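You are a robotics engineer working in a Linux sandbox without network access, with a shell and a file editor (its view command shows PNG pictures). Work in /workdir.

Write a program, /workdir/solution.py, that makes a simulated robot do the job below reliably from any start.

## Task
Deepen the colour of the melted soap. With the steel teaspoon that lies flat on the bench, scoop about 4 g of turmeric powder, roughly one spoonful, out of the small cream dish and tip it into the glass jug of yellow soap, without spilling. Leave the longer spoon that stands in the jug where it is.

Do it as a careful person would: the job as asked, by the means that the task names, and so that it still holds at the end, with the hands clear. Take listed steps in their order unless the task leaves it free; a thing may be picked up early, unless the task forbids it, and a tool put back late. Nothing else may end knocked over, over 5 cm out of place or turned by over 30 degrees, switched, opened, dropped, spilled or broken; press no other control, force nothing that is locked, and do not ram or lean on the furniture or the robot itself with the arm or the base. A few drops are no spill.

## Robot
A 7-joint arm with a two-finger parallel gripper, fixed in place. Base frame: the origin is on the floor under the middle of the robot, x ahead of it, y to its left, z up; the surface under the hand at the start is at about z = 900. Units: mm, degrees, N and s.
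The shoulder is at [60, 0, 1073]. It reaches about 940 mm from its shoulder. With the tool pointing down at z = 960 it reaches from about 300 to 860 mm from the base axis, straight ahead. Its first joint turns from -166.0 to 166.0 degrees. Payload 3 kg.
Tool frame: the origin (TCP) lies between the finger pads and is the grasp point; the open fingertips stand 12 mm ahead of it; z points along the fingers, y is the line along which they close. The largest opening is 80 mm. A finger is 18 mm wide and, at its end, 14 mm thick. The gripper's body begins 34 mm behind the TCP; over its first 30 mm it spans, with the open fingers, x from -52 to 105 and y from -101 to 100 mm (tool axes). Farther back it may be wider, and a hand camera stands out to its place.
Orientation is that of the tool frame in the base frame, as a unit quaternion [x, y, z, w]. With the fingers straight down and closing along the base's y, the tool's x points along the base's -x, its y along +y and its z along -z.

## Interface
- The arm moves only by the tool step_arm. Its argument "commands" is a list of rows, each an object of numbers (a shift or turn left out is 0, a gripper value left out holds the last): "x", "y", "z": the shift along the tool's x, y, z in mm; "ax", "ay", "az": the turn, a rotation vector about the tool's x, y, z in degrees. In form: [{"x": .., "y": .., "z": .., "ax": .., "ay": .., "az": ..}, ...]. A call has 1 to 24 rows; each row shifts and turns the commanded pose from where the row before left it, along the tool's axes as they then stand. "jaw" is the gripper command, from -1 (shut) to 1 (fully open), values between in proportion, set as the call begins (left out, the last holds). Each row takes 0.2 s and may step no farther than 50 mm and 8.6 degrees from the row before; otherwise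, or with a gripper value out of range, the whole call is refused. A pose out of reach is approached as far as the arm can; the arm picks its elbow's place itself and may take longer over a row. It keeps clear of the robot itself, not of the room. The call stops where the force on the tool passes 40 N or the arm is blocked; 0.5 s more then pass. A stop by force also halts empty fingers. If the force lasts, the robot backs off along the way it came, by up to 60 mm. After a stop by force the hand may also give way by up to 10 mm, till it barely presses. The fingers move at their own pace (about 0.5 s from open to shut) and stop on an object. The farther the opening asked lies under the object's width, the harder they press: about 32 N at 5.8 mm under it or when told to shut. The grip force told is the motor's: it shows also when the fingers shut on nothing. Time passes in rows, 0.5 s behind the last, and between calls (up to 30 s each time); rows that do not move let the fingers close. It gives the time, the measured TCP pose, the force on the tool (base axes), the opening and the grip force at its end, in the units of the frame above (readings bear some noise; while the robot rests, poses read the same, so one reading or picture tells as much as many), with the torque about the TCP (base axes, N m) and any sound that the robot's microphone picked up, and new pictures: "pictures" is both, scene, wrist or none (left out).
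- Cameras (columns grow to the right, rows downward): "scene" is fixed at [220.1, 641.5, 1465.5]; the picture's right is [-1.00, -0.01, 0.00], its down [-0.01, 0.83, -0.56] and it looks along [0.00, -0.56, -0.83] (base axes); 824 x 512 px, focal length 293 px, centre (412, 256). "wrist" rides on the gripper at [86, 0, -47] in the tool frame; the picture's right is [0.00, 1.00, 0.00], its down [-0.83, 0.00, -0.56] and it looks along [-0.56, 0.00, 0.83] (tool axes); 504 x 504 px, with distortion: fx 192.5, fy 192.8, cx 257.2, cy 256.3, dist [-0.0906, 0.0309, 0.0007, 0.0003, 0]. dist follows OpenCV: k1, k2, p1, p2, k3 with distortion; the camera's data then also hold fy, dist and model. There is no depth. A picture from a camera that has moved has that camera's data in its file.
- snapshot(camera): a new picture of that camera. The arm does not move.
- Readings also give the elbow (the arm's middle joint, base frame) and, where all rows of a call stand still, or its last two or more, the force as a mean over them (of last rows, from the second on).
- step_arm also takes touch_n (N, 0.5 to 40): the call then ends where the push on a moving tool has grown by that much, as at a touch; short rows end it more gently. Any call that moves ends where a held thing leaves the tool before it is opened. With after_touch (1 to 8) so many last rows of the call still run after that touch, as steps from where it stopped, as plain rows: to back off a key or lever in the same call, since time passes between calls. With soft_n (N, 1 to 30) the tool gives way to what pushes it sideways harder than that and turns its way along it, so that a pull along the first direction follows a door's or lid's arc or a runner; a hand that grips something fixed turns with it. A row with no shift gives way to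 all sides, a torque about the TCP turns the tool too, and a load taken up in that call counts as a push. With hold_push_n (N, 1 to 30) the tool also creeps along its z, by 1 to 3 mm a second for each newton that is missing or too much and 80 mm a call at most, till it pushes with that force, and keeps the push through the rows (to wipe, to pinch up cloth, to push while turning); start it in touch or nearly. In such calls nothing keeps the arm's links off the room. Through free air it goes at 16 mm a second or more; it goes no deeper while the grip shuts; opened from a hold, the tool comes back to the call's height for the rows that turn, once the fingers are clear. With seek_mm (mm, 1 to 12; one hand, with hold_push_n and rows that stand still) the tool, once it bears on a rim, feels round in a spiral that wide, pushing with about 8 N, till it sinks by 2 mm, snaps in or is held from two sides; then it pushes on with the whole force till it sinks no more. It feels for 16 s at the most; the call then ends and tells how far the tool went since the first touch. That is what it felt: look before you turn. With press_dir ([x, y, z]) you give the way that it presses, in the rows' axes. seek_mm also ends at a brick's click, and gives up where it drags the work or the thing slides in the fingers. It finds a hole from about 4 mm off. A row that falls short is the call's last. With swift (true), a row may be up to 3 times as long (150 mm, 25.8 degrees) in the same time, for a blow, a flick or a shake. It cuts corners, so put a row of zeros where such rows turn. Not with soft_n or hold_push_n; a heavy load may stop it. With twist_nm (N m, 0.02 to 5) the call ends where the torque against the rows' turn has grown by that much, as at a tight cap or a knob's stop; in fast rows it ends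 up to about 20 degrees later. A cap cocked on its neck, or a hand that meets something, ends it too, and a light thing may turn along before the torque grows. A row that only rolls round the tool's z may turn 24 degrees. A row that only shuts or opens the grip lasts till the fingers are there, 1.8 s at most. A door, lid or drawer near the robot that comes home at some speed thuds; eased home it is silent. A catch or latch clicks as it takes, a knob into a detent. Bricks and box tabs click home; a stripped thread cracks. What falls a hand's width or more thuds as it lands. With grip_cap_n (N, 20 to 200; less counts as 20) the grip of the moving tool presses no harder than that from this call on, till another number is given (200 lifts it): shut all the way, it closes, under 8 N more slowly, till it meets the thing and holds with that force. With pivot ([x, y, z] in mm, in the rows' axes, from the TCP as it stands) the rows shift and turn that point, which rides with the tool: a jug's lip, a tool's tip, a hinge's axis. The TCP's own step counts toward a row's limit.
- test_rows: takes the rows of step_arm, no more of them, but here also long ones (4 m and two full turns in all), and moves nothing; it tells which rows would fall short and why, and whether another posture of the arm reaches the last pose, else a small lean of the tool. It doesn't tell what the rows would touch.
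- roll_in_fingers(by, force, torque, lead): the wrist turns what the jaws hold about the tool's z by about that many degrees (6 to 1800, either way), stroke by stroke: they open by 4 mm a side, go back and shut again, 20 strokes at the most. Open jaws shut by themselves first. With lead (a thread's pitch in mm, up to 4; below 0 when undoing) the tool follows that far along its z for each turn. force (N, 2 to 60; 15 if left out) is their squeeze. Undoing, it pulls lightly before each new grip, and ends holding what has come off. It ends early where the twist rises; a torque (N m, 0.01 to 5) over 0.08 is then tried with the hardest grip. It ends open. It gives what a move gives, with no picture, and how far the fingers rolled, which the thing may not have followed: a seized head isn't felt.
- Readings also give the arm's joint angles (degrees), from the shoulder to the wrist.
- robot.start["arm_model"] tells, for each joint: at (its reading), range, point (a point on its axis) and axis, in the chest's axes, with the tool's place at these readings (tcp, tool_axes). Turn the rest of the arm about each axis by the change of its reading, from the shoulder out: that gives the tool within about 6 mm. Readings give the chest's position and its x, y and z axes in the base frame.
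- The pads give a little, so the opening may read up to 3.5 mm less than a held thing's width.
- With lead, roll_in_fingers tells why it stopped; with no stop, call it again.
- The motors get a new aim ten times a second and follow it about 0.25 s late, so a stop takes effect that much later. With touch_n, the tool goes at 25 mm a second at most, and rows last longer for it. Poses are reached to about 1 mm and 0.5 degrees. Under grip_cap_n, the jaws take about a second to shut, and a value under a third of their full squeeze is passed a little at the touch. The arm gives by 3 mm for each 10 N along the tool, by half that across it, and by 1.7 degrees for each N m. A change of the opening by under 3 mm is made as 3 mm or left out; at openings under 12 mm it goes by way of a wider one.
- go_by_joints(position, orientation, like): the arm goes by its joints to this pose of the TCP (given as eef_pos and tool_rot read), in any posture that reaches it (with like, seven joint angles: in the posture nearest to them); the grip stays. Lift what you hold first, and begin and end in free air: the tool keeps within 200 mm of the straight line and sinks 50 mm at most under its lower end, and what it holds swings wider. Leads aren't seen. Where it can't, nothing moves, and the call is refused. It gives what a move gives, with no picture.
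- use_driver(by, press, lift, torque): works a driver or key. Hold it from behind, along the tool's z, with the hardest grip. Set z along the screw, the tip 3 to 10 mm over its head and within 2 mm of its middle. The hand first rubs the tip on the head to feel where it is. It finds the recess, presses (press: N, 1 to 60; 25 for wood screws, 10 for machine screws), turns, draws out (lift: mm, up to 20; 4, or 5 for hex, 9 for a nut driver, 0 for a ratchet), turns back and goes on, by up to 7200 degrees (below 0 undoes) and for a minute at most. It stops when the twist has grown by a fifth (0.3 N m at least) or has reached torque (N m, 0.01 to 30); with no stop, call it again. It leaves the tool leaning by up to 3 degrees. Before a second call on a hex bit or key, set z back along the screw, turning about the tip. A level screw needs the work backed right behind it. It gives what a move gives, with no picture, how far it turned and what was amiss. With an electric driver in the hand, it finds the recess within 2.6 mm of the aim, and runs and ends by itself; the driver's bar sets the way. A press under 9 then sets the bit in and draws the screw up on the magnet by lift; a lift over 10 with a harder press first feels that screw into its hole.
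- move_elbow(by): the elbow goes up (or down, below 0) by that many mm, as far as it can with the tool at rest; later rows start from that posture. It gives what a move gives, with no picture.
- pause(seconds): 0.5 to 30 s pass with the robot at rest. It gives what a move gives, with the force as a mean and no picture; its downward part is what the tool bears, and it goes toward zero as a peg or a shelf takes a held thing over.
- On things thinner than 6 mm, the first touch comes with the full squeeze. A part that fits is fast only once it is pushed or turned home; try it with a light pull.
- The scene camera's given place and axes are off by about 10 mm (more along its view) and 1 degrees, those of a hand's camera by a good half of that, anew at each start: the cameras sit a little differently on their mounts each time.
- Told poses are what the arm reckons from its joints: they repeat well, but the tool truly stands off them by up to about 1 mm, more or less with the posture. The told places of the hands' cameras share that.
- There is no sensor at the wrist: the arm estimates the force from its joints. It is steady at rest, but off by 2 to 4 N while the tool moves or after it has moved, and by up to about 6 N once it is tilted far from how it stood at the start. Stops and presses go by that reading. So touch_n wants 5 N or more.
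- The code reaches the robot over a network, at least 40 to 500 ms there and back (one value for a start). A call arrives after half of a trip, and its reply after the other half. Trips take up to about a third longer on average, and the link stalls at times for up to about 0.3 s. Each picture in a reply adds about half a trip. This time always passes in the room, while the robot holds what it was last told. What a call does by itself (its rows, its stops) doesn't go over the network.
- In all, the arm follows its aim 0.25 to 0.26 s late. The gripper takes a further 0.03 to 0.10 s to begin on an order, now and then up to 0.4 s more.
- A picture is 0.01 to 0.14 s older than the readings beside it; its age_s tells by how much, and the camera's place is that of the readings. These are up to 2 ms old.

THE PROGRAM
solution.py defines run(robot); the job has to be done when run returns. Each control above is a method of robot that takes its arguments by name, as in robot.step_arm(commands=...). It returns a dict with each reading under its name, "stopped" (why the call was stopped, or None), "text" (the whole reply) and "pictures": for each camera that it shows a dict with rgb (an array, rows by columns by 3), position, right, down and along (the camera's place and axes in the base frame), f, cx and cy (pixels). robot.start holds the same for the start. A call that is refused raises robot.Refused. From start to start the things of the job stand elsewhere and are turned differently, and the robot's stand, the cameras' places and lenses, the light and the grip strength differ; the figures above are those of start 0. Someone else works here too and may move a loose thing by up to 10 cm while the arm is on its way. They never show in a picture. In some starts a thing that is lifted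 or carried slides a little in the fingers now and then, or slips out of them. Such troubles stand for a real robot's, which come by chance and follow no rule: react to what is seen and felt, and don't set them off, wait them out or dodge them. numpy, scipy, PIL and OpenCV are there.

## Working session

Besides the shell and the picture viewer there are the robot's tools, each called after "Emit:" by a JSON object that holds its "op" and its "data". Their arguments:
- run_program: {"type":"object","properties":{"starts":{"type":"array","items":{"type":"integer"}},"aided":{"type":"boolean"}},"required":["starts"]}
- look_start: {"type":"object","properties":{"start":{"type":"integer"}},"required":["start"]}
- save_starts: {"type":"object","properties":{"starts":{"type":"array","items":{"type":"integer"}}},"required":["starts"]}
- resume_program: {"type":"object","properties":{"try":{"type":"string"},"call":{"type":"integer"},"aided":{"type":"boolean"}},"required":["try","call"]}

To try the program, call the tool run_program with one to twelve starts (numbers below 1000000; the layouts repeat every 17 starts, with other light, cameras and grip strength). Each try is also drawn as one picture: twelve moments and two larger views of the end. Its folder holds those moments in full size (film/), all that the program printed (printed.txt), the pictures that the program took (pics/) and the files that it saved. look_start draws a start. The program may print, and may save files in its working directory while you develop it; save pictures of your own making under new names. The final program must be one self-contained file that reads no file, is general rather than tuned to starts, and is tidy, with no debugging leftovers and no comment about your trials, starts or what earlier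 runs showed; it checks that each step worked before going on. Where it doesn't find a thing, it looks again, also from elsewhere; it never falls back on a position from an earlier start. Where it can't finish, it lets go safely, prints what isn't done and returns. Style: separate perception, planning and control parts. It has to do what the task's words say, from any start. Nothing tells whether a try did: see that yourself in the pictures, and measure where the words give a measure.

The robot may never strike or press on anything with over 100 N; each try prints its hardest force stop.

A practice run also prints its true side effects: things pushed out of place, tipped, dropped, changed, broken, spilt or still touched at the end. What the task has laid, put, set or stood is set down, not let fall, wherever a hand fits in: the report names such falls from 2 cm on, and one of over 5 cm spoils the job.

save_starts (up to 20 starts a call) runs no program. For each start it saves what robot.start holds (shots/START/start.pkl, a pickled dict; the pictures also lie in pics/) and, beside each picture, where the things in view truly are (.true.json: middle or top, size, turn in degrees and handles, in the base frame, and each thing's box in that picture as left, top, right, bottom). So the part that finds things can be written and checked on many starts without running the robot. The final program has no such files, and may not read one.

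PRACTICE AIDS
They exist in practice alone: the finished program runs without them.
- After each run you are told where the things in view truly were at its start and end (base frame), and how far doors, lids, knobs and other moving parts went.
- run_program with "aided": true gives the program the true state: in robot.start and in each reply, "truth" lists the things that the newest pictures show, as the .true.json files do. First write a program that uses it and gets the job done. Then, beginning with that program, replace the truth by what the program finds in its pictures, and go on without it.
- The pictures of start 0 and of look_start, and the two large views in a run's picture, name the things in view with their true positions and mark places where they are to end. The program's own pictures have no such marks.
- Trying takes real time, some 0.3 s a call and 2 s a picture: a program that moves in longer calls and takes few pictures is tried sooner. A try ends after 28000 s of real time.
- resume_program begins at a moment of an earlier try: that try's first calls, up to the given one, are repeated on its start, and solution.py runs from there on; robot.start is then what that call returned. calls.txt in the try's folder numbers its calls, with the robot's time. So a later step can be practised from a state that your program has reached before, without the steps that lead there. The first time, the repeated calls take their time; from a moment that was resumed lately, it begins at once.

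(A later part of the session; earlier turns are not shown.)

Emit:
{"op": "run_program", "data": {"starts": [221,222,223,224,225,226,227,228,229], "aided": true}}

```text
start 221: the program ran to its end; ended at 117 s after 71 calls; force stops 0; side effects: none; picture: runs/033_start221/film.png
truly, at the start (base frame, mm): teaspoon middle [92.0, 574.0, 907.0], turned -75.0 degrees; small dish middle [372.0, 630.0, 916.0], turned 153.0 degrees; glass measuring jug middle [558.0, 390.0, 954.0], turned 152.0 degrees; soap mould middle [693.0, 163.0, 914.0], turned -45.0 degrees; stirring spoon middle [567.0, 425.0, 965.0], turned -147.0 degrees; soap mould middle [764.0, 234.0, 914.0], turned -45.0 degrees; soap mould middle [781.0, 75.0, 914.0], turned -45.0 degrees; lemongrass oil bottle middle [645.0, 450.0, 939.0], turned -35.0 degrees
truly, at the end (base frame, mm): teaspoon middle [92.0, 575.0, 907.0], turned -75.0 degrees; small dish middle [372.0, 630.0, 916.0], turned 153.0 degrees; glass measuring jug middle [558.0, 390.0, 954.0], turned 152.0 degrees; kitchen scale tare button middle [208.0, 604.0, 919.0], slid to -0.0 (shut 0.0, open 2.0); kitchen scale middle [230.0, 704.0, 909.0], turned -45.0 degrees; microwave start button middle [86.0, 864.0, 946.0], slid to -0.0 (shut 0.0, open 2.0); microwave stop button middle [55.0, 895.0, 946.0], slid to -0.0 (shut 0.0, open 2.0); cube of soap base middle [342.0, 849.0, 916.0], turned -39.0 degrees; cube of soap base middle [319.0, 873.0, 916.0], turned -47.0 degrees; cube of soap base middle [365.0, 828.0, 916.0], turned -45.0 degrees; cube of soap base middle [297.0, 895.0, 916.0], turned -37.0 degrees; cube of soap base middle [364.0, 873.0, 916.0], turned -42.0 degrees; soap base tub middle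 [353.0, 884.0, 925.0], turned -45.0 degrees; cube of soap base middle [388.0, 850.0, 916.0], turned -51.0 degrees; cube of soap base middle [342.0, 896.0, 916.0], turned -38.0 degrees; cube of soap base middle [320.0, 918.0, 916.0], turned -37.0 degrees
truly, parts that move: spray button slides from 0 (shut) to 6 (open) mm: -0 at the start, -0 to -0 on the way, -0 at the end; kitchen scale tare button slides from 0 (shut) to 2 (open) mm: -0 at the start, -0 to -0 on the way, -0 at the end; microwave start button slides from 0 (shut) to 2 (open) mm: -0 at the start, -0 to -0 on the way, -0 at the end; microwave time dial turns from 0 (shut) to 330 (open) degrees: 0 at the start, 0 to 0 on the way, 0 at the end; microwave stop button slides from 0 (shut) to 2 (open) mm: -0 at the start, -0 to -0 on the way, -0 at the end

start 222: the program ran to its end; ended at 103 s after 57 calls; force stops 0; side effects: none; picture: runs/033_start222/film.png
truly, at the start (base frame, mm): teaspoon middle [308.0, 288.0, 907.0], turned 31.0 degrees; small dish middle [359.0, 542.0, 916.0], turned -161.0 degrees; glass measuring jug middle [558.0, 390.0, 954.0], turned 151.0 degrees; stirring spoon middle [567.0, 425.0, 965.0], turned -147.0 degrees; kitchen scale tare button middle [208.0, 604.0, 919.0], slid to -0.0 (shut 0.0, open 2.0)
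truly, at the end (base frame, mm): teaspoon middle [307.0, 288.0, 907.0], turned 31.0 degrees; small dish middle [359.0, 542.0, 916.0], turned -161.0 degrees; glass measuring jug middle [558.0, 390.0, 954.0], turned 151.0 degrees; stirring spoon middle [567.0, 425.0, 965.0], turned -147.0 degrees; kitchen scale tare button middle [208.0, 604.0, 919.0], slid to -0.0 (shut 0.0, open 2.0); lemongrass oil bottle middle [645.0, 450.0, 939.0], turned -35.0 degrees
truly, parts that move: kitchen scale tare button slides from 0 (shut) to 2 (open) mm: -0 at the start, -0 to -0 on the way, -0 at the end; spray button slides from 0 (shut) to 6 (open) mm: -0 at the start, -0 to -0 on the way, -0 at the end; microwave start button slides from 0 (shut) to 2 (open) mm: -0 at the start, -0 to -0 on the way, -0 at the end; microwave stop button slides from 0 (shut) to 2 (open) mm: -0 at the start, -0 to -0 on the way, -0 at the end

start 223: the program ran to its end; ended at 91 s after 47 calls; force stops 0; side effects: none; picture: runs/033_start223/film.png
truly, at the start (base frame, mm): teaspoon middle [76.0, 714.0, 907.0], turned 83.0 degrees; small dish middle [335.0, 670.0, 916.0], turned 138.0 degrees; glass measuring jug middle [593.0, 496.0, 954.0], turned 151.0 degrees; soap mould middle [728.0, 269.0, 914.0], turned -45.0 degrees
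truly, at the end (base frame, mm): teaspoon middle [77.0, 714.0, 907.0], turned 83.0 degrees; small dish middle [335.0, 670.0, 916.0], turned 138.0 degrees; glass measuring jug middle [593.0, 496.0, 954.0], turned 151.0 degrees; kitchen scale tare button middle [243.0, 710.0, 919.0], slid to -0.0 (shut 0.0, open 2.0); kitchen scale middle [265.0, 810.0, 909.0], turned -45.0 degrees
truly, parts that move: kitchen scale tare button slides from 0 (shut) to 2 (open) mm: -0 at the start, -0 to -0 on the way, -0 at the end; microwave time dial turns from 0 (shut) to 330 (open) degrees: 0 at the start, 0 to 0 on the way, 0 at the end; microwave start button slides from 0 (shut) to 2 (open) mm: -0 at the start, -0 to -0 on the way, -0 at the end; microwave stop button slides from 0 (shut) to 2 (open) mm: -0 at the start, -0 to -0 on the way, -0 at the end

start 224: the program ran to its end; ended at 67 s after 45 calls; force stops 0; side effects: none; picture: runs/033_start224/film.png
truly, at the start (base frame, mm): teaspoon middle [111.0, 477.0, 907.0], turned -65.0 degrees; small dish middle [197.0, 313.0, 916.0], turned 77.0 degrees; glass measuring jug middle [487.0, 461.0, 954.0], turned 151.0 degrees; soap mould middle [622.0, 233.0, 914.0], turned -45.0 degrees; soap mould middle [711.0, 145.0, 914.0], turned -45.0 degrees; soap mould middle [693.0, 304.0, 914.0], turned -45.0 degrees; stirring spoon middle [496.0, 495.0, 965.0], turned -147.0 degrees; soap mould middle [781.0, 216.0, 914.0], turned -45.0 degrees
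truly, at the end (base frame, mm): teaspoon middle [111.0, 479.0, 907.0], turned -65.0 degrees; small dish middle [197.0, 313.0, 916.0], turned 77.0 degrees; glass measuring jug middle [487.0, 461.0, 954.0], turned 151.0 degrees; kitchen scale tare button middle [137.0, 675.0, 919.0], slid to -0.0 (shut 0.0, open 2.0); kitchen scale middle [159.0, 774.0, 909.0], turned -45.0 degrees; stirring spoon middle [496.0, 495.0, 965.0], turned -147.0 degrees
truly, parts that move: spray button slides from 0 (shut) to 6 (open) mm: -0 at the start, -0 to -0 on the way, -0 at the end; on key of the thermometer slides from 0 (shut) to 2 (open) mm: -0 at the start, -0 to -0 on the way, -0 at the end; kitchen scale tare button slides from 0 (shut) to 2 (open) mm: -0 at the start, -0 to -0 on the way, -0 at the end; microwave time dial turns from 0 (shut) to 330 (open) degrees: 0 at the start, 0 to 0 on the way, 0 at the end; microwave start button slides from 0 (shut) to 2 (open) mm: -0 at the start, -0 to -0 on the way, -0 at the end

start 225: the program ran to its end; ended at 97 s after 57 calls; force stops 0; side effects: none; picture: runs/033_start225/film.png
truly, at the start (base frame, mm): teaspoon middle [179.0, 568.0, 907.0], turned 100.0 degrees; small dish middle [282.0, 468.0, 916.0], turned -149.0 degrees; glass measuring jug middle [558.0, 461.0, 954.0], turned 152.0 degrees; stirring spoon middle [567.0, 496.0, 965.0], turned -147.0 degrees; soap mould middle [693.0, 234.0, 914.0], turned -45.0 degrees
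truly, at the end (base frame, mm): teaspoon middle [179.0, 568.0, 907.0], turned 84.0 degrees; small dish middle [282.0, 468.0, 916.0], turned -149.0 degrees; glass measuring jug middle [558.0, 461.0, 954.0], turned 152.0 degrees; kitchen scale tare button middle [208.0, 675.0, 919.0], slid to -0.0 (shut 0.0, open 2.0); kitchen scale middle [230.0, 774.0, 909.0], turned -45.0 degrees; cube of soap base middle [365.0, 899.0, 916.0], turned -45.0 degrees
truly, parts that move: spray button slides from 0 (shut) to 6 (open) mm: -0 at the start, -0 to -0 on the way, -0 at the end; kitchen scale tare button slides from 0 (shut) to 2 (open) mm: -0 at the start, -0 to -0 on the way, -0 at the end

start 226: the program ran to its end; ended at 173 s after 93 calls; force stops 0; side effects: none; picture: runs/033_start226/film.png
truly, at the start (base frame, mm): teaspoon middle [124.0, 517.0, 907.0], turned -132.0 degrees; small dish middle [365.0, 711.0, 916.0], turned -154.0 degrees; glass measuring jug middle [558.0, 532.0, 954.0], turned 151.0 degrees; stirring spoon middle [567.0, 566.0, 965.0], turned -147.0 degrees; soap mould middle [693.0, 304.0, 914.0], turned -45.0 degrees
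truly, at the end (base frame, mm): teaspoon middle [125.0, 518.0, 907.0], turned -132.0 degrees; small dish middle [365.0, 711.0, 916.0], turned -154.0 degrees; glass measuring jug middle [558.0, 532.0, 954.0], turned 151.0 degrees; kitchen scale middle [230.0, 845.0, 909.0], turned -45.0 degrees
truly, parts that move: kitchen scale tare button slides from 0 (shut) to 2 (open) mm: -0 at the start, -0 to -0 on the way, -0 at the end; microwave time dial turns from 0 (shut) to 330 (open) degrees: 0 at the start, 0 to 0 on the way, 0 at the end; spray button slides from 0 (shut) to 6 (open) mm: -0 at the start, -0 to -0 on the way, -0 at the end; microwave start button slides from 0 (shut) to 2 (open) mm: -0 at the start, -0 to -0 on the way, -0 at the end

start 227: the program ran to its end; ended at 127 s after 76 calls; force stops 0; side effects: none; picture: runs/033_start227/film.png
truly, at the start (base frame, mm): teaspoon middle [8.0, 571.0, 907.0], turned 110.0 degrees; small dish middle [305.0, 337.0, 916.0], turned -38.0 degrees; glass measuring jug middle [558.0, 461.0, 954.0], turned 152.0 degrees; kitchen scale tare button middle [208.0, 675.0, 919.0], slid to -0.0 (shut 0.0, open 2.0); kitchen scale middle [230.0, 774.0, 909.0], turned -45.0 degrees; stirring spoon middle [567.0, 496.0, 965.0], turned -147.0 degrees
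truly, at the end (base frame, mm): teaspoon middle [-78.0, 617.0, 907.0], turned 108.0 degrees; small dish middle [305.0, 337.0, 916.0], turned -38.0 degrees; glass measuring jug middle [558.0, 461.0, 954.0], turned 152.0 degrees; kitchen scale tare button middle [208.0, 675.0, 919.0], slid to -0.0 (shut 0.0, open 2.0); kitchen scale middle [230.0, 774.0, 909.0], turned -45.0 degrees
truly, parts that move: kitchen scale tare button slides from 0 (shut) to 2 (open) mm: -0 at the start, -0 to -0 on the way, -0 at the end; spray button slides from 0 (shut) to 6 (open) mm: -0 at the start, -0 to -0 on the way, -0 at the end; microwave time dial turns from 0 (shut) to 330 (open) degrees: 0 at the start, 0 to 0 on the way, 0 at the end

start 228: the program ran to its end; ended at 163 s after 106 calls; force stops 0; side effects: none; picture: runs/033_start228/film.png
truly, at the start (base frame, mm): teaspoon middle [-11.0, 514.0, 907.0], turned 103.0 degrees; small dish middle [241.0, 360.0, 916.0], turned -134.0 degrees; glass measuring jug middle [523.0, 426.0, 954.0], turned 152.0 degrees; kitchen scale tare button middle [172.0, 639.0, 919.0], slid to -0.0 (shut 0.0, open 2.0); kitchen scale middle [194.0, 739.0, 909.0], turned -45.0 degrees
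truly, at the end (base frame, mm): teaspoon middle [-11.0, 514.0, 907.0], turned 104.0 degrees; small dish middle [241.0, 360.0, 916.0], turned -134.0 degrees; glass measuring jug middle [523.0, 426.0, 954.0], turned 152.0 degrees; kitchen scale tare button middle [172.0, 639.0, 919.0], slid to -0.0 (shut 0.0, open 2.0); kitchen scale middle [194.0, 739.0, 909.0], turned -45.0 degrees
truly, parts that move: kitchen scale tare button slides from 0 (shut) to 2 (open) mm: -0 at the start, -0 to -0 on the way, -0 at the end; spray button slides from 0 (shut) to 6 (open) mm: -0 at the start, -0 to -0 on the way, -0 at the end; on key of the thermometer slides from 0 (shut) to 2 (open) mm: -0 at the start, -0 to -0 on the way, -0 at the end; microwave time dial turns from 0 (shut) to 330 (open) degrees: 0 at the start, 0 to 0 on the way, 0 at the end; microwave start button slides from 0 (shut) to 2 (open) mm: -0 at the start, -0 to -0 on the way, -0 at the end

start 229: the program ran to its end; ended at 119 s after 72 calls; force stops 0; side effects: none; picture: runs/033_start229/film.png
truly, at the start (base frame, mm): teaspoon middle [338.0, 352.0, 907.0], turned -150.0 degrees; small dish middle [599.0, 216.0, 916.0], turned 22.0 degrees; glass measuring jug middle [671.0, -69.0, 954.0], turned 106.0 degrees; stirring spoon middle [701.0, -51.0, 965.0], turned 168.0 degrees; soap mould middle [605.0, -325.0, 914.0], turned -90.0 degrees; lemongrass oil bottle middle [774.0, -88.0, 939.0], turned -80.0 degrees; soap mould middle [705.0, -325.0, 914.0], turned -90.0 degrees; spray button middle [865.0, -275.0, 1035.0], slid to -0.0 (shut 0.0, open 6.0); black bottle cap middle [807.0, -148.0, 908.0], turned -90.0 degrees
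truly, at the end (base frame, mm): teaspoon middle [338.0, 351.0, 907.0], turned -150.0 degrees; small dish middle [599.0, 216.0, 916.0], turned 22.0 degrees; glass measuring jug middle [671.0, -69.0, 954.0], turned 106.0 degrees; kitchen scale tare button middle [574.0, 330.0, 919.0], slid to -0.0 (shut 0.0, open 2.0); kitchen scale middle [660.0, 385.0, 909.0], turned -90.0 degrees
truly, parts that move: spray button slides from 0 (shut) to 6 (open) mm: -0 at the start, -0 to -0 on the way, -0 at the end; kitchen scale tare button slides from 0 (shut) to 2 (open) mm: -0 at the start, -0 to -0 on the way, -0 at the end; microwave time dial turns from 0 (shut) to 330 (open) degrees: 0 at the start, 0 to 0 on the way, 0 at the end; microwave start button slides from 0 (shut) to 2 (open) mm: -0 at the start, -0 to -0 on the way, -0 at the end; microwave stop button slides from 0 (shut) to 2 (open) mm: -0 at the start, -0 to -0 on the way, -0 at the end
```

```bash
cd /workdir && python rep.py 033; cat runs/033*/printed.txt; grep -h untwist runs/033*/log.txt
```

```text
221(L0) agr0.96 st42 A+-3 g6.4 tw75 [-3.3 -0.4 -12. ] [-0.2 7.3 -0.1] q0.98 p0.89 tw275 [-5.3 -0.6 -19.9] [0.2 17.8 5.9] q0.67 p0.00 SLIP search spoon_! A+-15 level_ A+-2 g6.7 [-0.3 -0.4 -4.4] [-0.1 2.7 -0.4] q0.97 lay search spoon_
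222(L1) agr0.92 st42 A+-2 g6.2 tw345 [-0.4 0.3 1.4] [-0.2 -0.8 -3.3] q0.93 p1.00 SHORT t51.7 n20 [344.5 528.3 1036.8] err [-10.6 -12.9 -3.8] o 6.2 F [0.2, - [0.2 -0.3 1. ] [-0.3 -0.5 -2.8] q0.89 p0.03 tw335 [-0.1 -0.1 1.4] [-0.4 -0.7 -2.6] q0.89 p0.99 tw275 [0.5 -1.4 0.3] [-0.3 0.6 -3.8] q0.63 p0.00 [0.1 -0.9 1.3] [-0.5 -0.6 -0.5] q0.96 lay search spoon_
223(L2) agr0.96 st45 A+-4 g6.5 tw85 [1.1 0. 0.4] [-0.2 -0.3 -1.5] q0.94 p0.77 tw265 [-1.8 3.7 -10. ] [3.5 5.9 55.1] q0.52 p0.01 [-0. -0.9 0.6] [-0.4 -0.6 -2. ] q0.94 lay search spoon_
224(L3) agr0.96 st39 A+-4 g6.3 tw275 [0.7 -0. -0.2] [-0.3 -0. -1.7] q0.96 p0.90 tw255 [-1.9 3.5 -10.2] [2.2 6.4 44. ] q0.54 p0.00 [0.7 -0.8 -0.6] [-0.5 0.2 -0.3] q0.96 lay search spoon_
225(L4) agr0.94 st42 A+-2 g6.2 tw275 [-1.8 0.3 0.4] [-0.1 -0.2 -2.4] q0.96 p0.99 [-2.1 0.2 0.5] [-0. -0.4 -3.7] q0.96 p0.00 tw275 [-2.3 0.1 0.6] [-0.2 -0.5 -2.8] q0.93 p0.85 tw265 [-2.4 0.1 0.6] [-0.3 -2. -3.3] q0.62 p0.00 [-0.4 -0.3 0.4] [-0.2 -0.5 -3.1] q0.91 lay search spoon_
226(L5) agr0.92 st45 A+-2 g6.2 tw275 [-3.2 -1.4 -5.6] [-0.2 3.3 0.8] q0.91 p0.83 tw265 [-10.6 -1.1 -17.9] [-0. 12. 2.1] q0.57 p0.01 SLIP search spoon_! A+3 g6.2 SLIP search spoon_! A+-2 g6.2 SLIP search spoon_! A+-16 touch err [-0.4 0.2 3.4] level_ A+-3 g6.2 [0.3 -0.2 -0.1] [-0.2 -0.1 -2.3] q0.89 lay search spoon_
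227(L6) agr0.97 st42 search A+13 level_ A+-3 g6.4 tw275 [0.9 -0.8 -2.3] [0. 1.3 0.6] q0.97 p0.72 [-5.9 -0.6 -4. ] [0. 2.3 -0.1] q0.98 p0.00 tw275 [-5.6 -1.4 -3.3] [-0.2 1.8 0.3] q0.98 p0.85 tw265 [-7.9 -0.3 -8.1] [0.1 6.1 -0.7] q0.63 p0.00 [-10. -0.9 -7. ] [0. 4.2 -1.5] q0.99 lay search spoon_
228(L7) agr0.94 st45 A+-4 g6.4 SLIP search spoon_ A+-16 touch err [0.1 0.1 3.4] level_ A+-3 g6.4 SLIP search spoon_ A+15 touch err [-0.1 0.2 3.4] level_ A+-4 g6.4 tw275 [-2.1 -0. 1.6] [-0.4 -0.9 -2.3] q0.93 search tw275 [-10.2 0.4 -13.4] [-0.1 9.2 -0.8] q0.96 p0.89 tw265 [-15.4 0.1 -17.9] [0.4 10.3 6.2] q0.62 p0.00 [-16.7 -1.1 -22.6] [-0.7 16. 7.4] q0.84 lay search spoon_
229(L8) agr0.97 st357 A+-2 g6.2 SLIP search spoon_! A+-16 touch err [0.3 0.4 3.3] level_ A+-3 g6.2 tw365 [-0.1 -1.6 0.1] [-0.4 -0.1 -4.2] q0.92 p0.88 tw245 [-2.7 0.7 -12.1] [0. 9.6 -6.4] q0.75 p0.00 [-3.3 0.9 -13.5] [0.3 10.6 -1.3] q0.76 lay search spoon_
untwist [40.7, -7.8, 23.1, 117.4, -12.7, 70.2, -87.0] 
untwist [53.0, 24.9, 45.9, 82.9, -20.1, 99.1, -6.2] 
untwist [62.9, -7.3, 2.0, 117.5, -15.6, 70.6, -84.8] 
untwist [40.7, -7.9, 23.1, 117.5, -12.5, 70.0, -87.2] 
untwist [40.6, -8.2, 23.2, 117.8, -12.8, 69.6, -86.8] 
untwist [48.2, -7.7, 15.8, 117.8, -13.5, 69.7, -86.1] 
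untwist [49.5, -7.4, 14.7, 117.3, -13.8, 70.4, -86.1] 
untwist [61.3, 7.3, 17.0, 100.4, 5.2, 86.6, 24.4] 
untwist [58.6, 14.2, 18.2, 91.7, -1.1, 86.3, 16.1] 
untwist [57.1, 14.8, 20.0, 91.0, -1.5, 86.6, 16.8] 
untwist [58.0, -7.4, 6.6, 117.6, -15.0, 70.3, -85.4] 
untwist [57.1, -7.4, 7.5, 117.5, -14.9, 70.5, -85.4] 
untwist [107.3, -17.2, -9.4, 133.0, -2.1, 52.1, -183.6] 
untwist [99.0, -17.9, -1.4, 134.1, 0.7, 51.8, -184.7] 
untwist [28.0, -9.2, 34.9, 117.8, -10.3, 69.4, -88.8] 
untwist [17.6, -19.8, 22.6, 130.2, -3.5, 73.2, -63.6] 
```

```bash
cd /workdir && sed -n '/go_to_work twist 275/,/stroke/p' runs/033_start228/log.txt | cut -c1-200 | head -40; ls runs/033_start228/*.pkl | tail -22 | xargs -n1 basename | tr '\n' ' '; cat t26.py
```

```text
go_to_work twist 275 of [275, 265, 285, 255, 295, 245]
  look 17 hoveroverdish ('teasp', [189.0, 383.0, 972.0], -22.0, 0) ('small', [241.0, 360.0, 916.0], -134.0, 0)
measure_hold tip [-2.1 -0.   1.6] ypr [-0.4 -0.9 -2.3] q0.93
   step t114.2 n6 [ 168.   390.8 1049.8] err [0.3 0.2 0.2] o 6.4 F [0.5, 1.4, -2.0] in [20.  -0.1 12.5]  
  look 18 sight ('teasp', [189.0, 383.0, 1043.0], -21.0, 2) ('small', [241.0, 360.0, 916.0], -134.0, 0)
   step t116.0 n5 [ 168.2  390.9 1120. ] err [-0.3  0.6 -0.1] o 6.0 F [-1.3, 1.7, 0.4] in [18.2 -0.  13. ]  
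  look 19 search ('teasp', [187.0, 384.0, 1111.0], -21.0, 3) ('small', [241.0, 360.0, 916.0], -134.0, 0)
   step t119.2 n12 [ 107.1  537.9 1200. ] err [-0.6  0.6 -0.7] o 6.0 F [-1.5, 0.7, -0.6] in [15.5  0.  13.8]  
  look 20 lookfrom ('teasp', [105.0, 520.0, 1190.0], -95.0, 3) ('small', [241.0, 360.0, 916.0], -134.0, 0)
search [240.4 361. ]
sight [240.4 361. ]
   step t122.8 n13 [169.1 388.2 979.8] err [-0.2 -0.2 -0.3] o 5.6 F [0.0, 0.6, 0.5] in [11.1 -0.5 14. ]  
go_to_work twist 275 of [275, 265, 285, 255, 295, 245]
  look 21 hoveroverdish ('teasp', [182.0, 384.0, 968.0], -21.0, 10) ('small', [241.0, 360.0, 916.0], -134.0, 0)
measure_hold tip [-10.2   0.4 -13.4] ypr [-0.1  9.2 -0.8] q0.96
sight [241.7 360. ]
   step t125.6 n8 [ 182.9  382.6 1010.5] err [-0.1  0.4  0.2] o 5.6 F [-0.1, -1.2, 0.0] in [11.1  0.6 13.9]  
  look 22 stroke ('teasp', [184.0, 382.0, 993.0], -21.0, 54) ('small', [241.0, 360.0, 916.0], -134.0, 0)
snap06_approachspoon.pkl snap07_search.pkl snap08_approachspoon.pkl snap09_approachspoon.pkl snap10_approachspoon.pkl snap11_approachspoon.pkl snap12_search.pkl snap13_approachspoon.pkl snap14_approachspoon.pkl snap15_approachspoon.pkl snap16_approachspoon.pkl snap17_hoveroverdish.pkl snap18_sight.pkl snap19_search.pkl snap20_lookfrom.pkl snap21_hoveroverdish.pkl snap22_stroke.pkl snap23_stroke.pkl snap24_hoveroverjug.pkl snap25_tipout.pkl snap26_laydown.pkl snap27_search.pkl import sys,glob,pickle,cv2,numpy as np
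ims=[]
for a in sys.argv[2:]:
    d,n=a.split(':'); f=glob.glob(f'runs/{d}/snap{int(n):02d}_*.pkl')[0]
    im=pickle.load(open(f,'rb'))[1]['pictures']['wrist']['rgb'][:400,52:452,::-1].copy(); cv2.putText(im,a[4:]+f.split('_')[-1][:-4],(2,16),0,.55,(0,0,255),2); ims.append(im)
k=int(sys.argv[1])
while len(ims)%k: ims.append(ims[0]*0)
cv2.imwrite('v/a.png',np.vstack([np.hstack(ims[i:i+k]) for i in range(0,len(ims),k)]))
```

Emit:
{"op": "run_program", "data": {"starts": [230,231,232,233,234,235,236,237], "aided": true}}

```text
start 230: the program ran to its end; ended at 113 s after 64 calls; force stops 0; side effects: none; picture: runs/034_start230/film.png
truly, at the start (base frame, mm): teaspoon middle [57.0, 576.0, 907.0], turned -132.0 degrees; small dish middle [407.0, 329.0, 916.0], turned -85.0 degrees; glass measuring jug middle [558.0, 461.0, 954.0], turned 151.0 degrees; soap mould middle [693.0, 233.0, 914.0], turned -45.0 degrees; stirring spoon middle [567.0, 495.0, 965.0], turned -147.0 degrees; soap mould middle [781.0, 145.0, 914.0], turned -45.0 degrees; soap mould middle [764.0, 304.0, 914.0], turned -45.0 degrees
truly, at the end (base frame, mm): teaspoon middle [17.0, 663.0, 907.0], turned -123.0 degrees; small dish middle [407.0, 329.0, 916.0], turned -85.0 degrees; glass measuring jug middle [558.0, 461.0, 954.0], turned 151.0 degrees; kitchen scale tare button middle [208.0, 675.0, 919.0], slid to -0.0 (shut 0.0, open 2.0); kitchen scale middle [230.0, 774.0, 909.0], turned -45.0 degrees; microwave start button middle [86.0, 934.0, 946.0], slid to -0.0 (shut 0.0, open 2.0); cube of soap base middle [298.0, 965.0, 916.0], turned -37.0 degrees; cube of soap base middle [319.0, 944.0, 916.0], turned -47.0 degrees; cube of soap base middle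 [342.0, 920.0, 916.0], turned -39.0 degrees; cube of soap base middle [365.0, 899.0, 916.0], turned -45.0 degrees
truly, parts that move: spray button slides from 0 (shut) to 6 (open) mm: -0 at the start, -0 to -0 on the way, -0 at the end; kitchen scale tare button slides from 0 (shut) to 2 (open) mm: -0 at the start, -0 to -0 on the way, -0 at the end; microwave start button slides from 0 (shut) to 2 (open) mm: -0 at the start, -0 to -0 on the way, -0 at the end; microwave stop button slides from 0 (shut) to 2 (open) mm: -0 at the start, -0 to -0 on the way, -0 at the end

start 231: the program ran to its end; ended at 80 s after 45 calls; force stops 0; side effects: none; picture: runs/034_start231/film.png
truly, at the start (base frame, mm): teaspoon middle [-10.0, 581.0, 907.0], turned -40.0 degrees; small dish middle [234.0, 535.0, 916.0], turned -156.0 degrees; glass measuring jug middle [487.0, 461.0, 954.0], turned 152.0 degrees; kitchen scale tare button middle [137.0, 675.0, 919.0], slid to -0.0 (shut 0.0, open 2.0)
truly, at the end (base frame, mm): teaspoon middle [-10.0, 582.0, 907.0], turned -40.0 degrees; small dish middle [234.0, 535.0, 916.0], turned -156.0 degrees; glass measuring jug middle [487.0, 461.0, 954.0], turned 152.0 degrees; kitchen scale tare button middle [137.0, 675.0, 919.0], slid to -0.0 (shut 0.0, open 2.0); kitchen scale middle [159.0, 774.0, 909.0], turned -45.0 degrees; microwave time dial middle [-7.0, 943.0, 1046.0], turned to 0.0 degrees (shut 0.0, open 330.0); microwave start button middle [15.0, 934.0, 946.0], slid to -0.0 (shut 0.0, open 2.0); microwave stop button middle [-16.0, 965.0, 946.0], slid to -0.0 (shut 0.0, open 2.0)
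truly, parts that move: kitchen scale tare button slides from 0 (shut) to 2 (open) mm: -0 at the start, -0 to -0 on the way, -0 at the end; spray button slides from 0 (shut) to 6 (open) mm: -0 at the start, -0 to -0 on the way, -0 at the end; microwave time dial turns from 0 (shut) to 330 (open) degrees: 0 at the start, 0 to 0 on the way, 0 at the end; microwave start button slides from 0 (shut) to 2 (open) mm: -0 at the start, -0 to -0 on the way, -0 at the end; microwave stop button slides from 0 (shut) to 2 (open) mm: -0 at the start, -0 to -0 on the way, -0 at the end

start 232: the program ran to its end; ended at 127 s after 73 calls; force stops 0; side effects: none; picture: runs/034_start232/film.png
truly, at the start (base frame, mm): teaspoon middle [172.0, 556.0, 907.0], turned 177.0 degrees; small dish middle [175.0, 376.0, 916.0], turned 77.0 degrees; glass measuring jug middle [558.0, 461.0, 954.0], turned 152.0 degrees; kitchen scale tare button middle [208.0, 675.0, 919.0], slid to -0.0 (shut 0.0, open 2.0); kitchen scale middle [230.0, 774.0, 909.0], turned -45.0 degrees
truly, at the end (base frame, mm): teaspoon middle [178.0, 490.0, 907.0], turned 175.0 degrees; small dish middle [175.0, 376.0, 916.0], turned 77.0 degrees; glass measuring jug middle [558.0, 461.0, 954.0], turned 152.0 degrees; kitchen scale tare button middle [208.0, 675.0, 919.0], slid to -0.0 (shut 0.0, open 2.0); kitchen scale middle [230.0, 774.0, 909.0], turned -45.0 degrees; stirring spoon middle [567.0, 496.0, 965.0], turned -147.0 degrees
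truly, parts that move: kitchen scale tare button slides from 0 (shut) to 2 (open) mm: -0 at the start, -0 to -0 on the way, -0 at the end; spray button slides from 0 (shut) to 6 (open) mm: -0 at the start, -0 to -0 on the way, -0 at the end
Stopped: the arm cannot work there.
Not done: no turmeric has gone into the jug.
Not done: the teaspoon may not be back in its place.

start 233: the program ran to its end; ended at 142 s after 76 calls; force stops 0; side effects: none; picture: runs/034_start233/film.png
truly, at the start (base frame, mm): teaspoon middle [234.0, 264.0, 907.0], turned -24.0 degrees; small dish middle [251.0, 402.0, 916.0], turned -90.0 degrees; glass measuring jug middle [558.0, 390.0, 954.0], turned 151.0 degrees; kitchen scale tare button middle [208.0, 604.0, 919.0], slid to -0.0 (shut 0.0, open 2.0); stirring spoon middle [567.0, 425.0, 965.0], turned -147.0 degrees
truly, at the end (base frame, mm): teaspoon middle [234.0, 264.0, 907.0], turned -25.0 degrees; small dish middle [251.0, 402.0, 916.0], turned -90.0 degrees; glass measuring jug middle [558.0, 390.0, 954.0], turned 151.0 degrees; kitchen scale tare button middle [208.0, 604.0, 919.0], slid to -0.0 (shut 0.0, open 2.0); stirring spoon middle [567.0, 425.0, 965.0], turned -147.0 degrees
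truly, parts that move: kitchen scale tare button slides from 0 (shut) to 2 (open) mm: -0 at the start, -0 to -0 on the way, -0 at the end; spray button slides from 0 (shut) to 6 (open) mm: -0 at the start, -0 to -0 on the way, -0 at the end; microwave time dial turns from 0 (shut) to 330 (open) degrees: 0 at the start, 0 to 0 on the way, 0 at the end; microwave start button slides from 0 (shut) to 2 (open) mm: -0 at the start, -0 to -0 on the way, -0 at the end; microwave stop button slides from 0 (shut) to 2 (open) mm: -0 at the start, -0 to -0 on the way, -0 at the end

start 234: the program ran to its end; ended at 158 s after 100 calls; force stops 0; side effects: none; picture: runs/034_start234/film.png
truly, at the start (base frame, mm): teaspoon middle [62.0, 508.0, 907.0], turned 117.0 degrees; small dish middle [484.0, 592.0, 916.0], turned 62.0 degrees; glass measuring jug middle [593.0, 426.0, 954.0], turned 151.0 degrees; kitchen scale tare button middle [243.0, 639.0, 919.0], slid to -0.0 (shut 0.0, open 2.0); kitchen scale middle [265.0, 739.0, 909.0], turned -45.0 degrees
truly, at the end (base frame, mm): teaspoon middle [62.0, 507.0, 907.0], turned 103.0 degrees; small dish middle [484.0, 592.0, 916.0], turned 62.0 degrees; glass measuring jug middle [593.0, 426.0, 954.0], turned 151.0 degrees; kitchen scale tare button middle [243.0, 639.0, 919.0], slid to -0.0 (shut 0.0, open 2.0); kitchen scale middle [265.0, 739.0, 909.0], turned -45.0 degrees; microwave time dial middle [100.0, 908.0, 1046.0], turned to 0.0 degrees (shut 0.0, open 330.0)
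truly, parts that move: kitchen scale tare button slides from 0 (shut) to 2 (open) mm: -0 at the start, -0 to -0 on the way, -0 at the end; spray button slides from 0 (shut) to 6 (open) mm: -0 at the start, -0 to -0 on the way, -0 at the end; microwave time dial turns from 0 (shut) to 330 (open) degrees: 0 at the start, 0 to 0 on the way, 0 at the end; microwave start button slides from 0 (shut) to 2 (open) mm: -0 at the start, -0 to -0 on the way, -0 at the end; microwave stop button slides from 0 (shut) to 2 (open) mm: -0 at the start, -0 to -0 on the way, -0 at the end

start 235: the program ran to its end; ended at 129 s after 69 calls; force stops 0; side effects: none; picture: runs/034_start235/film.png
truly, at the start (base frame, mm): teaspoon middle [52.0, 692.0, 907.0], turned -78.0 degrees; small dish middle [329.0, 709.0, 916.0], turned 79.0 degrees; glass measuring jug middle [558.0, 532.0, 954.0], turned 152.0 degrees
truly, at the end (base frame, mm): teaspoon middle [52.0, 692.0, 907.0], turned -78.0 degrees; small dish middle [329.0, 709.0, 916.0], turned 79.0 degrees; glass measuring jug middle [558.0, 532.0, 954.0], turned 152.0 degrees; kitchen scale tare button middle [208.0, 745.0, 919.0], slid to -0.0 (shut 0.0, open 2.0); kitchen scale middle [229.0, 845.0, 909.0], turned -45.0 degrees; microwave time dial middle [64.0, 1014.0, 1046.0], turned to 0.0 degrees (shut 0.0, open 330.0); microwave start button middle [86.0, 1005.0, 946.0], slid to -0.0 (shut 0.0, open 2.0); microwave stop button middle [55.0, 1036.0, 946.0], slid to -0.0 (shut 0.0, open 2.0)
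truly, parts that move: kitchen scale tare button slides from 0 (shut) to 2 (open) mm: -0 at the start, -0 to -0 on the way, -0 at the end; microwave time dial turns from 0 (shut) to 330 (open) degrees: 0 at the start, 0 to 0 on the way, 0 at the end; microwave start button slides from 0 (shut) to 2 (open) mm: -0 at the start, -0 to -0 on the way, -0 at the end; microwave stop button slides from 0 (shut) to 2 (open) mm: -0 at the start, -0 to -0 on the way, -0 at the end

start 236: the program ran to its end; ended at 111 s after 56 calls; force stops 0; side effects: none; picture: runs/034_start236/film.png
truly, at the start (base frame, mm): teaspoon middle [275.0, 482.0, 907.0], turned 34.0 degrees; small dish middle [384.0, 315.0, 916.0], turned -23.0 degrees; glass measuring jug middle [523.0, 426.0, 954.0], turned 151.0 degrees; stirring spoon middle [531.0, 460.0, 965.0], turned -147.0 degrees; kitchen scale tare button middle [173.0, 639.0, 919.0], slid to -0.0 (shut 0.0, open 2.0); lemongrass oil bottle middle [609.0, 485.0, 939.0], turned -35.0 degrees; kitchen scale middle [194.0, 739.0, 909.0], turned -45.0 degrees
truly, at the end (base frame, mm): teaspoon middle [275.0, 482.0, 907.0], turned 34.0 degrees; small dish middle [384.0, 315.0, 916.0], turned -23.0 degrees; glass measuring jug middle [523.0, 426.0, 954.0], turned 151.0 degrees; kitchen scale tare button middle [173.0, 639.0, 919.0], slid to -0.0 (shut 0.0, open 2.0); stirring spoon middle [531.0, 460.0, 965.0], turned -147.0 degrees; kitchen scale middle [194.0, 739.0, 909.0], turned -45.0 degrees; lemongrass oil bottle middle [609.0, 485.0, 939.0], turned -35.0 degrees; melting jug middle [481.0, 806.0, 972.0], turned -15.0 degrees; cube of soap base middle [330.0, 863.0, 916.0], turned -45.0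 degrees
truly, parts that move: kitchen scale tare button slides from 0 (shut) to 2 (open) mm: -0 at the start, -0 to -0 on the way, -0 at the end; spray button slides from 0 (shut) to 6 (open) mm: -0 at the start, -0 to -0 on the way, -0 at the end; microwave time dial turns from 0 (shut) to 330 (open) degrees: 0 at the start, 0 to 0 on the way, 0 at the end; microwave start button slides from 0 (shut) to 2 (open) mm: -0 at the start, -0 to -0 on the way, -0 at the end

start 237: the program ran to its end; ended at 129 s after 76 calls; force stops 0; side effects: none; picture: runs/034_start237/film.png
truly, at the start (base frame, mm): teaspoon middle [127.0, 680.0, 907.0], turned -167.0 degrees; small dish middle [369.0, 376.0, 916.0], turned 54.0 degrees; glass measuring jug middle [593.0, 496.0, 954.0], turned 151.0 degrees; stirring spoon middle [602.0, 531.0, 965.0], turned -147.0 degrees; soap mould middle [728.0, 269.0, 914.0], turned -45.0 degrees
truly, at the end (base frame, mm): teaspoon middle [54.0, 726.0, 907.0], turned -162.0 degrees; small dish middle [369.0, 376.0, 916.0], turned 54.0 degrees; glass measuring jug middle [593.0, 496.0, 954.0], turned 151.0 degrees; microwave time dial middle [100.0, 979.0, 1046.0], turned to 0.0 degrees (shut 0.0, open 330.0); kitchen scale middle [265.0, 810.0, 909.0], turned -45.0 degrees; microwave start button middle [122.0, 970.0, 946.0], slid to -0.0 (shut 0.0, open 2.0); microwave stop button middle [91.0, 1001.0, 946.0], slid to -0.0 (shut 0.0, open 2.0)
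truly, parts that move: kitchen scale tare button slides from 0 (shut) to 2 (open) mm: -0 at the start, -0 to -0 on the way, -0 at the end; microwave time dial turns from 0 (shut) to 330 (open) degrees: 0 at the start, 0 to 0 on the way, 0 at the end; microwave start button slides from 0 (shut) to 2 (open) mm: -0 at the start, -0 to -0 on the way, -0 at the end; microwave stop button slides from 0 (shut) to 2 (open) mm: -0 at the start, -0 to -0 on the way, -0 at the end; microwave door turns from 0 (shut) to 100 (open) degrees: 0 at the start, 0 to 0 on the way, 0 at the end
```

```bash
cd /workdir && python rep.py 034; grep -v NOGO runs/034_start232/log.txt | cut -c1-220 | tail -50; grep NOGO runs/034_start232/log.txt | cut -c1-220 | head
```

```text
230(L9) agr0.96 st42 search A+15 level_ A+-1 g6.2 tw315 [0.2 -1.8 -0.2] [-0.4 0.1 -1.5] q0.97 p0.88 tw265 [0.8 -0.7 -4.2] [-0.3 8.1 -4.9] q0.67 p0.00 [-0.5 -0. -0.4] [-0.4 0.1 -1.5] q1.00 lay search spoon_
231(L10) agr0.97 st42 A+-2 g6.2 tw285 [-0.6 -1.1 1.6] [-0.3 -1.1 -1.7] q0.98 p0.97 tw255 [0.4 -0.7 -3.1] [-0.3 7.4 -3.1] q0.69 p0.00 [-0.6 -1.3 0.9] [-0.4 -0.8 -1.5] q0.98 lay search spoon_
232(L11) agr0.91 st45 A+-16 touch err [0.1 0.2 3.7] level_ A+-3 g6.4 tw275 [-1.7 -0.7 0.4] [-0.5 -0.3 -1.6] q0.96 p0.73 [-4. -0.7 -0.1] [-0.2 -0.1 1.7] q0.92 p0.00 tw275 [-4.3 -0.7 0.9] [-0.2 -0.7 1.2] q0.90 p0.92 go_to_work RAISED GiveUp('the arm cannot work there') pour RAISED GiveUp('the arm cannot work there') tw275 [-4.4 -0.8 0.7] [-0.2 -0.6 1.2] q0.90 p0.00 put_lo [-2.4 -0.9 0.8] [-0.2 -0.7 0.2] q0.94 lay
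233(L12) agr0.96 st42 A+-2 g6.3 SLIP search spoon_ A+16 touch err [0.4 0.1 3.6] level_ A+4 g6.3 tw275 [0.3 -1.5 0.7] [0.4 -0.3 1.7] q0.94 p0.88 tw265 [-18.9 -2.2 -16. ] [-0.3 10.3 1.3] q0.57 p0.04 [-19. -1.8 -15.9] [-0.2 10.2 1.5] q0.58 p0.04 [-19.2 -1.4 -15.8] [0.3 12.1 -0.9] q0.83 touch err [0.2 -0.2 2.5] lay search spoon_
234(L13) agr0.98 st42 x*4 A+-3 SHORT t32.1 n9 [74. 487.7 914.9] err [-0.8 -0.5 25.7] o 24.3 F [-0.4, -0.7, x*16 A+-3 g6.4 SLIP search spoon_! A+-3 g6.5 SLIP search spoon_! A+2 g6.4 tw285 [-1.2 0.8 -6.4] [0.2 3.8 1. ] q0.96 p0.89 tw265 [-5.6 1.3 -16.7] [0.9 10.3 3.4] q0.65 p0.00 [-3.7 -0.9 -15.6] [-0.1 9.5 7.4] q0.96 lay search spoon_
235(L14) agr0.97 st45 A+-1 g6.3 tw275 [1.5 0.9 -0.3] [-0.6 0.1 -3.2] q0.87 p1.00 [0.9 0.9 1.1] [-0.5 -0.8 -2.7] q0.91 p0.00 tw275 [0.8 0.4 1.5] [-0.6 -1.2 -2. ] q0.83 p1.00 [1.4 1.3 1.5] [-0.3 -1.3 -2.5] q0.91 p0.00 tw275 [1.7 0.9 2.4] [-0.6 -1.9 -1.4] q0.85 p0.92 tw265 [0. 2. 1.5] [-0. -2.5 -1.7] q0.54 p0.00 [-0. 1.4 0.7] [-0.3 -0.9 -0.3] q0.96 lay search spoon_
236(L15) agr0.96 st45 A+-2 g6.2 SLIP search spoon_ A+0 g6.2 tw305 [-2.1 -0.2 -3.5] [0.1 2. 0. ] q0.94 p0.93 tw265 [-3.2 0. -10.4] [0.3 9.9 0.4] q0.70 p0.00 [-9.9 -1.1 -13.8] [0.1 8.5 0.4] q0.93 lay search spoon_
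237(L16) agr0.97 st45 search A+13 level_ A+-3 g6.6 tw275 [-0.4 -1.7 2.4] [-0.5 -1.5 -1.6] q0.99 p0.99 [-0.6 -1.8 2.2] [-0.4 -1.5 -1.8] q0.98 p0.00 tw275 [-0.2 -1.6 2.5] [-0.4 -1.7 -1.7] q0.97 p0.92 tw265 [-0.2 -1.6 1.7] [-0.4 -0.5 -2.9] q0.58 p0.03 [-0. -0. 2.7] [-0.4 -1.9 -3.2] q0.89 lay search spoon_
go_to_work twist 275 of [275, 265, 285, 255, 295, 245]
  look 10 hoveroverdish ('teasp', [120.0, 387.0, 972.0], -12.0, 1) ('small', [175.0, 376.0, 916.0], 77.0, 0)
measure_hold tip [-1.7 -0.7  0.4] ypr [-0.5 -0.3 -1.6] q0.96
sight [174.4 376.3]
   step t71.0 n9 [ 109.1  389.7 1016. ] err [0.5 0.1 0.2] o 6.4 F [-0.8, -0.5, 0.5] in [22.  -0.1 12.5]  
  look 11 stroke ('teasp', [117.0, 389.0, 992.0], -11.0, 55) ('small', [175.0, 376.0, 916.0], 77.0, 0)
follow_slide same
   step t76.8 n24 [108.9 389.7 941.9] err [ 0.6  0.2 -0.8] o 6.4 F [0.4, -0.3, -0.7] in [18.2  0.1 11.8]  
   step t78.2 n4 [106.  390.3 955.3] err [ 0.2 -0.2  0.3] o 6.4 F [0.6, 0.2, -2.6] in [18.2  0.2 12.7]  
  look 12 stroke ('teasp', [127.0, 386.0, 949.0], -11.0, 7) ('small', [175.0, 376.0, 916.0], 77.0, 0)
powder_share 0.73
   step t83.0 n20 [ 154.9  380.1 1035.5] err [ 0.2  0.5 -0.5] o 6.4 F [-0.2, 0.7, 0.2] in [18.3 -0.2 11.2]  
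   step t84.7 n5 [ 155.   380.4 1035.2] err [-0.2  0.1 -0.1] o 6.4 F [0.0, 0.6, 1.1] in [18.2 -0.2 11.9]  
   step t87.9 n13 [106.  390.3 995.3] err [-0.3 -0.2  0.4] o 6.4 F [1.4, -0.6, 1.1] in [18.9  0.3 12. ]  
  look 13 tipout ('teasp', [128.0, 386.0, 989.0], -11.0, 8) ('small', [175.0, 376.0, 916.0], 77.0, 0)
measure_hold tip [-4.  -0.7 -0.1] ypr [-0.2 -0.1  1.7] q0.92
powder_share 0.00
   step t89.7 n4 [101.6 392.1 980.1] err [0.4 0.1 0.2] o 6.4 F [1.5, 0.4, 1.0] in [19.2 -0.3 12.6]  
go_to_work twist 275 of [275, 265, 285, 255, 295, 245]
  look 14 hoveroverdish ('teasp', [123.0, 388.0, 972.0], -12.0, 1) ('small', [175.0, 376.0, 916.0], 77.0, 0)
measure_hold tip [-4.3 -0.7  0.9] ypr [-0.2 -0.7  1.2] q0.90
sight [175.7 375.8]
   step t92.4 n9 [ 110.9  390.2 1014. ] err [ 0.4  0.2 -0.4] o 6.4 F [0.0, -0.1, 1.8] in [19.1  0.1 11.6]  
  look 15 stroke ('teasp', [117.0, 389.0, 992.0], -11.0, 55) ('small', [175.0, 376.0, 916.0], 77.0, 0)
follow_slide same
   step t98.2 n24 [111.6 390.  942.3] err [0.3 0.1 0.1] o 6.4 F [1.3, -0.4, -0.6] in [19.   0.5 12.3]  
   step t99.6 n4 [108.7 390.7 955.8] err [-0.2 -0.1 -0.4] o 6.4 F [1.7, -0.3, -2.0] in [19.1 -0.1 12.7]  
  look 16 stroke ('teasp', [130.0, 386.0, 949.0], -12.0, 6) ('small', [175.0, 376.0, 916.0], 77.0, 0)
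powder_share 0.92
scoop None
   step t101.9 n7 [ 108.6  390.6 1051.5] err [ 0.2 -0.5 -0.2] o 6.4 F [0.8, -0.8, -0.4] in [18.9  0.5 12.5]  
go_to_work RAISED GiveUp('the arm cannot work there')
pour RAISED GiveUp('the arm cannot work there')
   step t103.9 n6 [108.7 390.7 955.8] err [0.1 0.  0.2] o 6.4 F [-0.7, -0.6, 0.5] in [18.9  0.1 12.2]  
go_to_work twist 275 of [275, 265, 285, 255, 295, 245]
   step t108.5 n20 [ 155.5  380.8 1033. ] err [ 0.2  0.1 -0.1] o 6.4 F [1.0, 1.1, 0.3] in [19.1 -0.2 11.8]  
   step t110.2 n5 [ 155.6  380.9 1032.9] err [-0.   0.4  0.1] o 6.4 F [0.9, 0.3, 1.2] in [18.3  0.2 11.3]  
   step t113.4 n13 [108.7 390.7 995.8] err [-0.4  0.8  0.4] o 6.4 F [-0.2, -0.4, 0.7] in [18.3  0.2 12.3]  
  look 17 tipout ('teasp', [130.0, 387.0, 990.0], -12.0, 6) ('small', [175.0, 376.0, 916.0], 77.0, 0)
measure_hold tip [-4.4 -0.8  0.7] ypr [-0.2 -0.6  1.2] q0.90
powder_share 0.00
put_load_back None
   step t119.3 n24 [195.  489.3 945.5] err [-0.1  0.3 -0.2] o 6.4 F [0.1, -0.1, 1.2] in [16.9 -0.3 11.9]  
  look 18 laydown ('teasp', [176.0, 491.0, 937.0], 175.0, 1) ('small', [175.0, 376.0, 916.0], 77.0, 0)
measure_hold tip [-2.4 -0.9  0.8] ypr [-0.2 -0.7  0.2] q0.94
   step t121.8 n8 [197.  489.1 915.5] err [-0.5  0.2  0. ] o 6.4 F [0.0, 1.0, 0.1] in [17.5  0.  12.2]  
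   step t122.9 n1 [197.  489.1 915.5] err [-0.3  0.1  0.1] o 24.3 F [-0.4, 0.5, 0.3]   
   step t124.9 n7 [ 197.   489.1 1020. ] err [-0.2 -0.   0.5] o 24.3 F [0.2, 0.4, -0.6]   
lay_down None
   step t126.7 n6 [ 197.   489.1 1120. ] err [ 0.1 -0.   0.5] o 24.3 F [1.2, -0.3, -1.2]   
```

```bash
cd /workdir && python t26.py 3 033_start228:17 033_start228:18 033_start228:19 033_start228:20 033_start228:21
```

```text
(no output)
```

View /workdir/v/a.png

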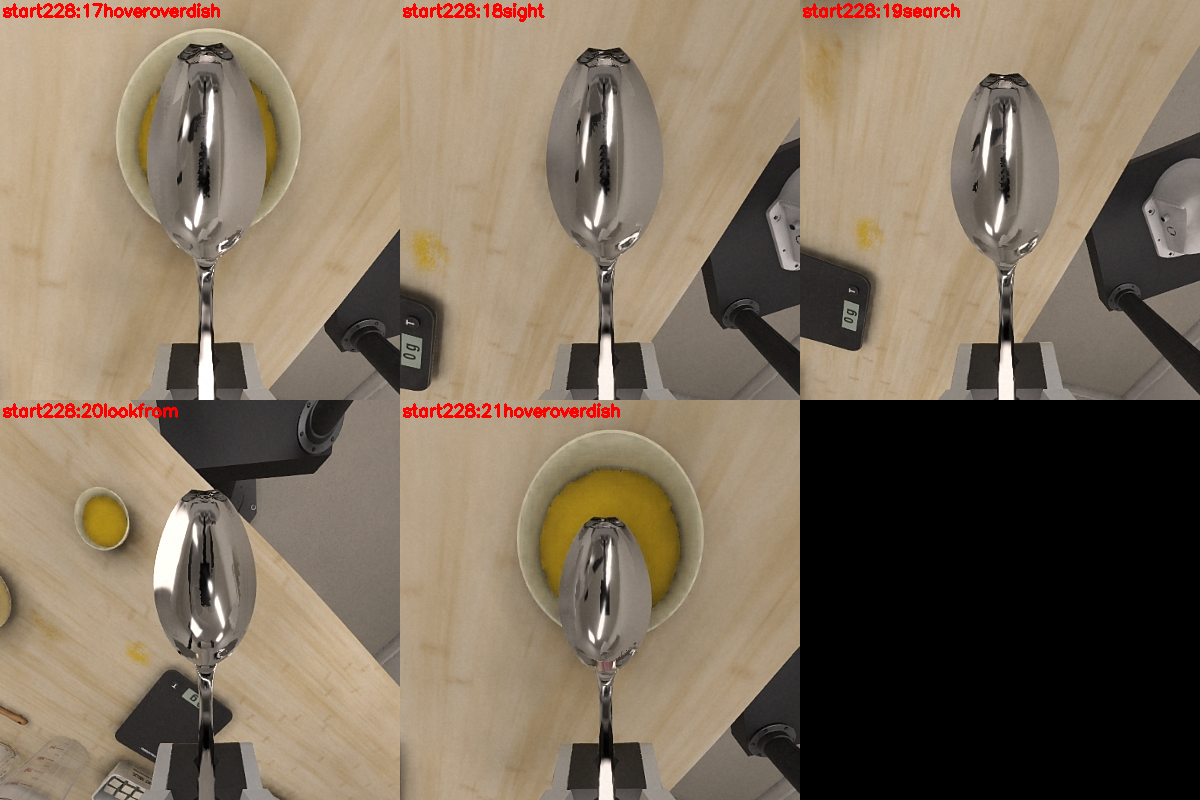

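```bash
cd /workdir && grep -E "survey|approach_spoon" runs/034_start232/log.txt; python t26.py 2 034_start232:0 034_start232:1 034_start232:2 034_start232:3; cat dv.py
```

```text
survey spoon [170.4 556.7 176.6  -0.7] dish [173.5 376.7] jug [539.7 470.8] stir 45 mount [  1.8  -0.2 -10.3  -0.4   0.1  -0.3] 0.91
approach_spoon True [175.8 489.8 174.7 -15.5] mount [  1.6  -0.3 -10.4  -0.4   0.2  -0.2]
approach_spoon True [176.2 491.6 174.8  -2.7] mount [  1.7  -0.1 -10.3  -0.4   0.2  -0.3]
import glob,pickle,time,sys
for _f in sorted(glob.glob('parts/[a-h]_*.py')): exec(open(_f).read())
np.set_printoptions(precision=2,suppress=True,linewidth=200)
def loadv(f,mount):
    last,r=pickle.load(open(f,'rb'))
    v=View(r['pictures']['wrist'],pose(last['eef_pos'],Rotation.from_quat(last['tool_rot']).as_matrix()),mount)
    v.truth={t['name']:t for t in r.get('truth',[])}; v.tag=f.split('_')[-1][:-4]; v.last=last; v.file=f
    return v
def loadrun(d):
    m=CameraMount(); return m,[loadv(f,m) for f in sorted(glob.glob(d+'/snap*.pkl'))]
def off(m): return np.r_[m.offset[:3],np.degrees(m.offset[3:])]
def calib(d):
    m,V=loadrun(d); m.calibrate([v for v in V if v.tag in('lookfrom','survey','jug','dish','spoon')][:6]+[v for v in V if v.tag=='approachspoon'][:2]); return m,V
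HOLD=inv(grasp_pose(Lying()))@Lying().pose
```

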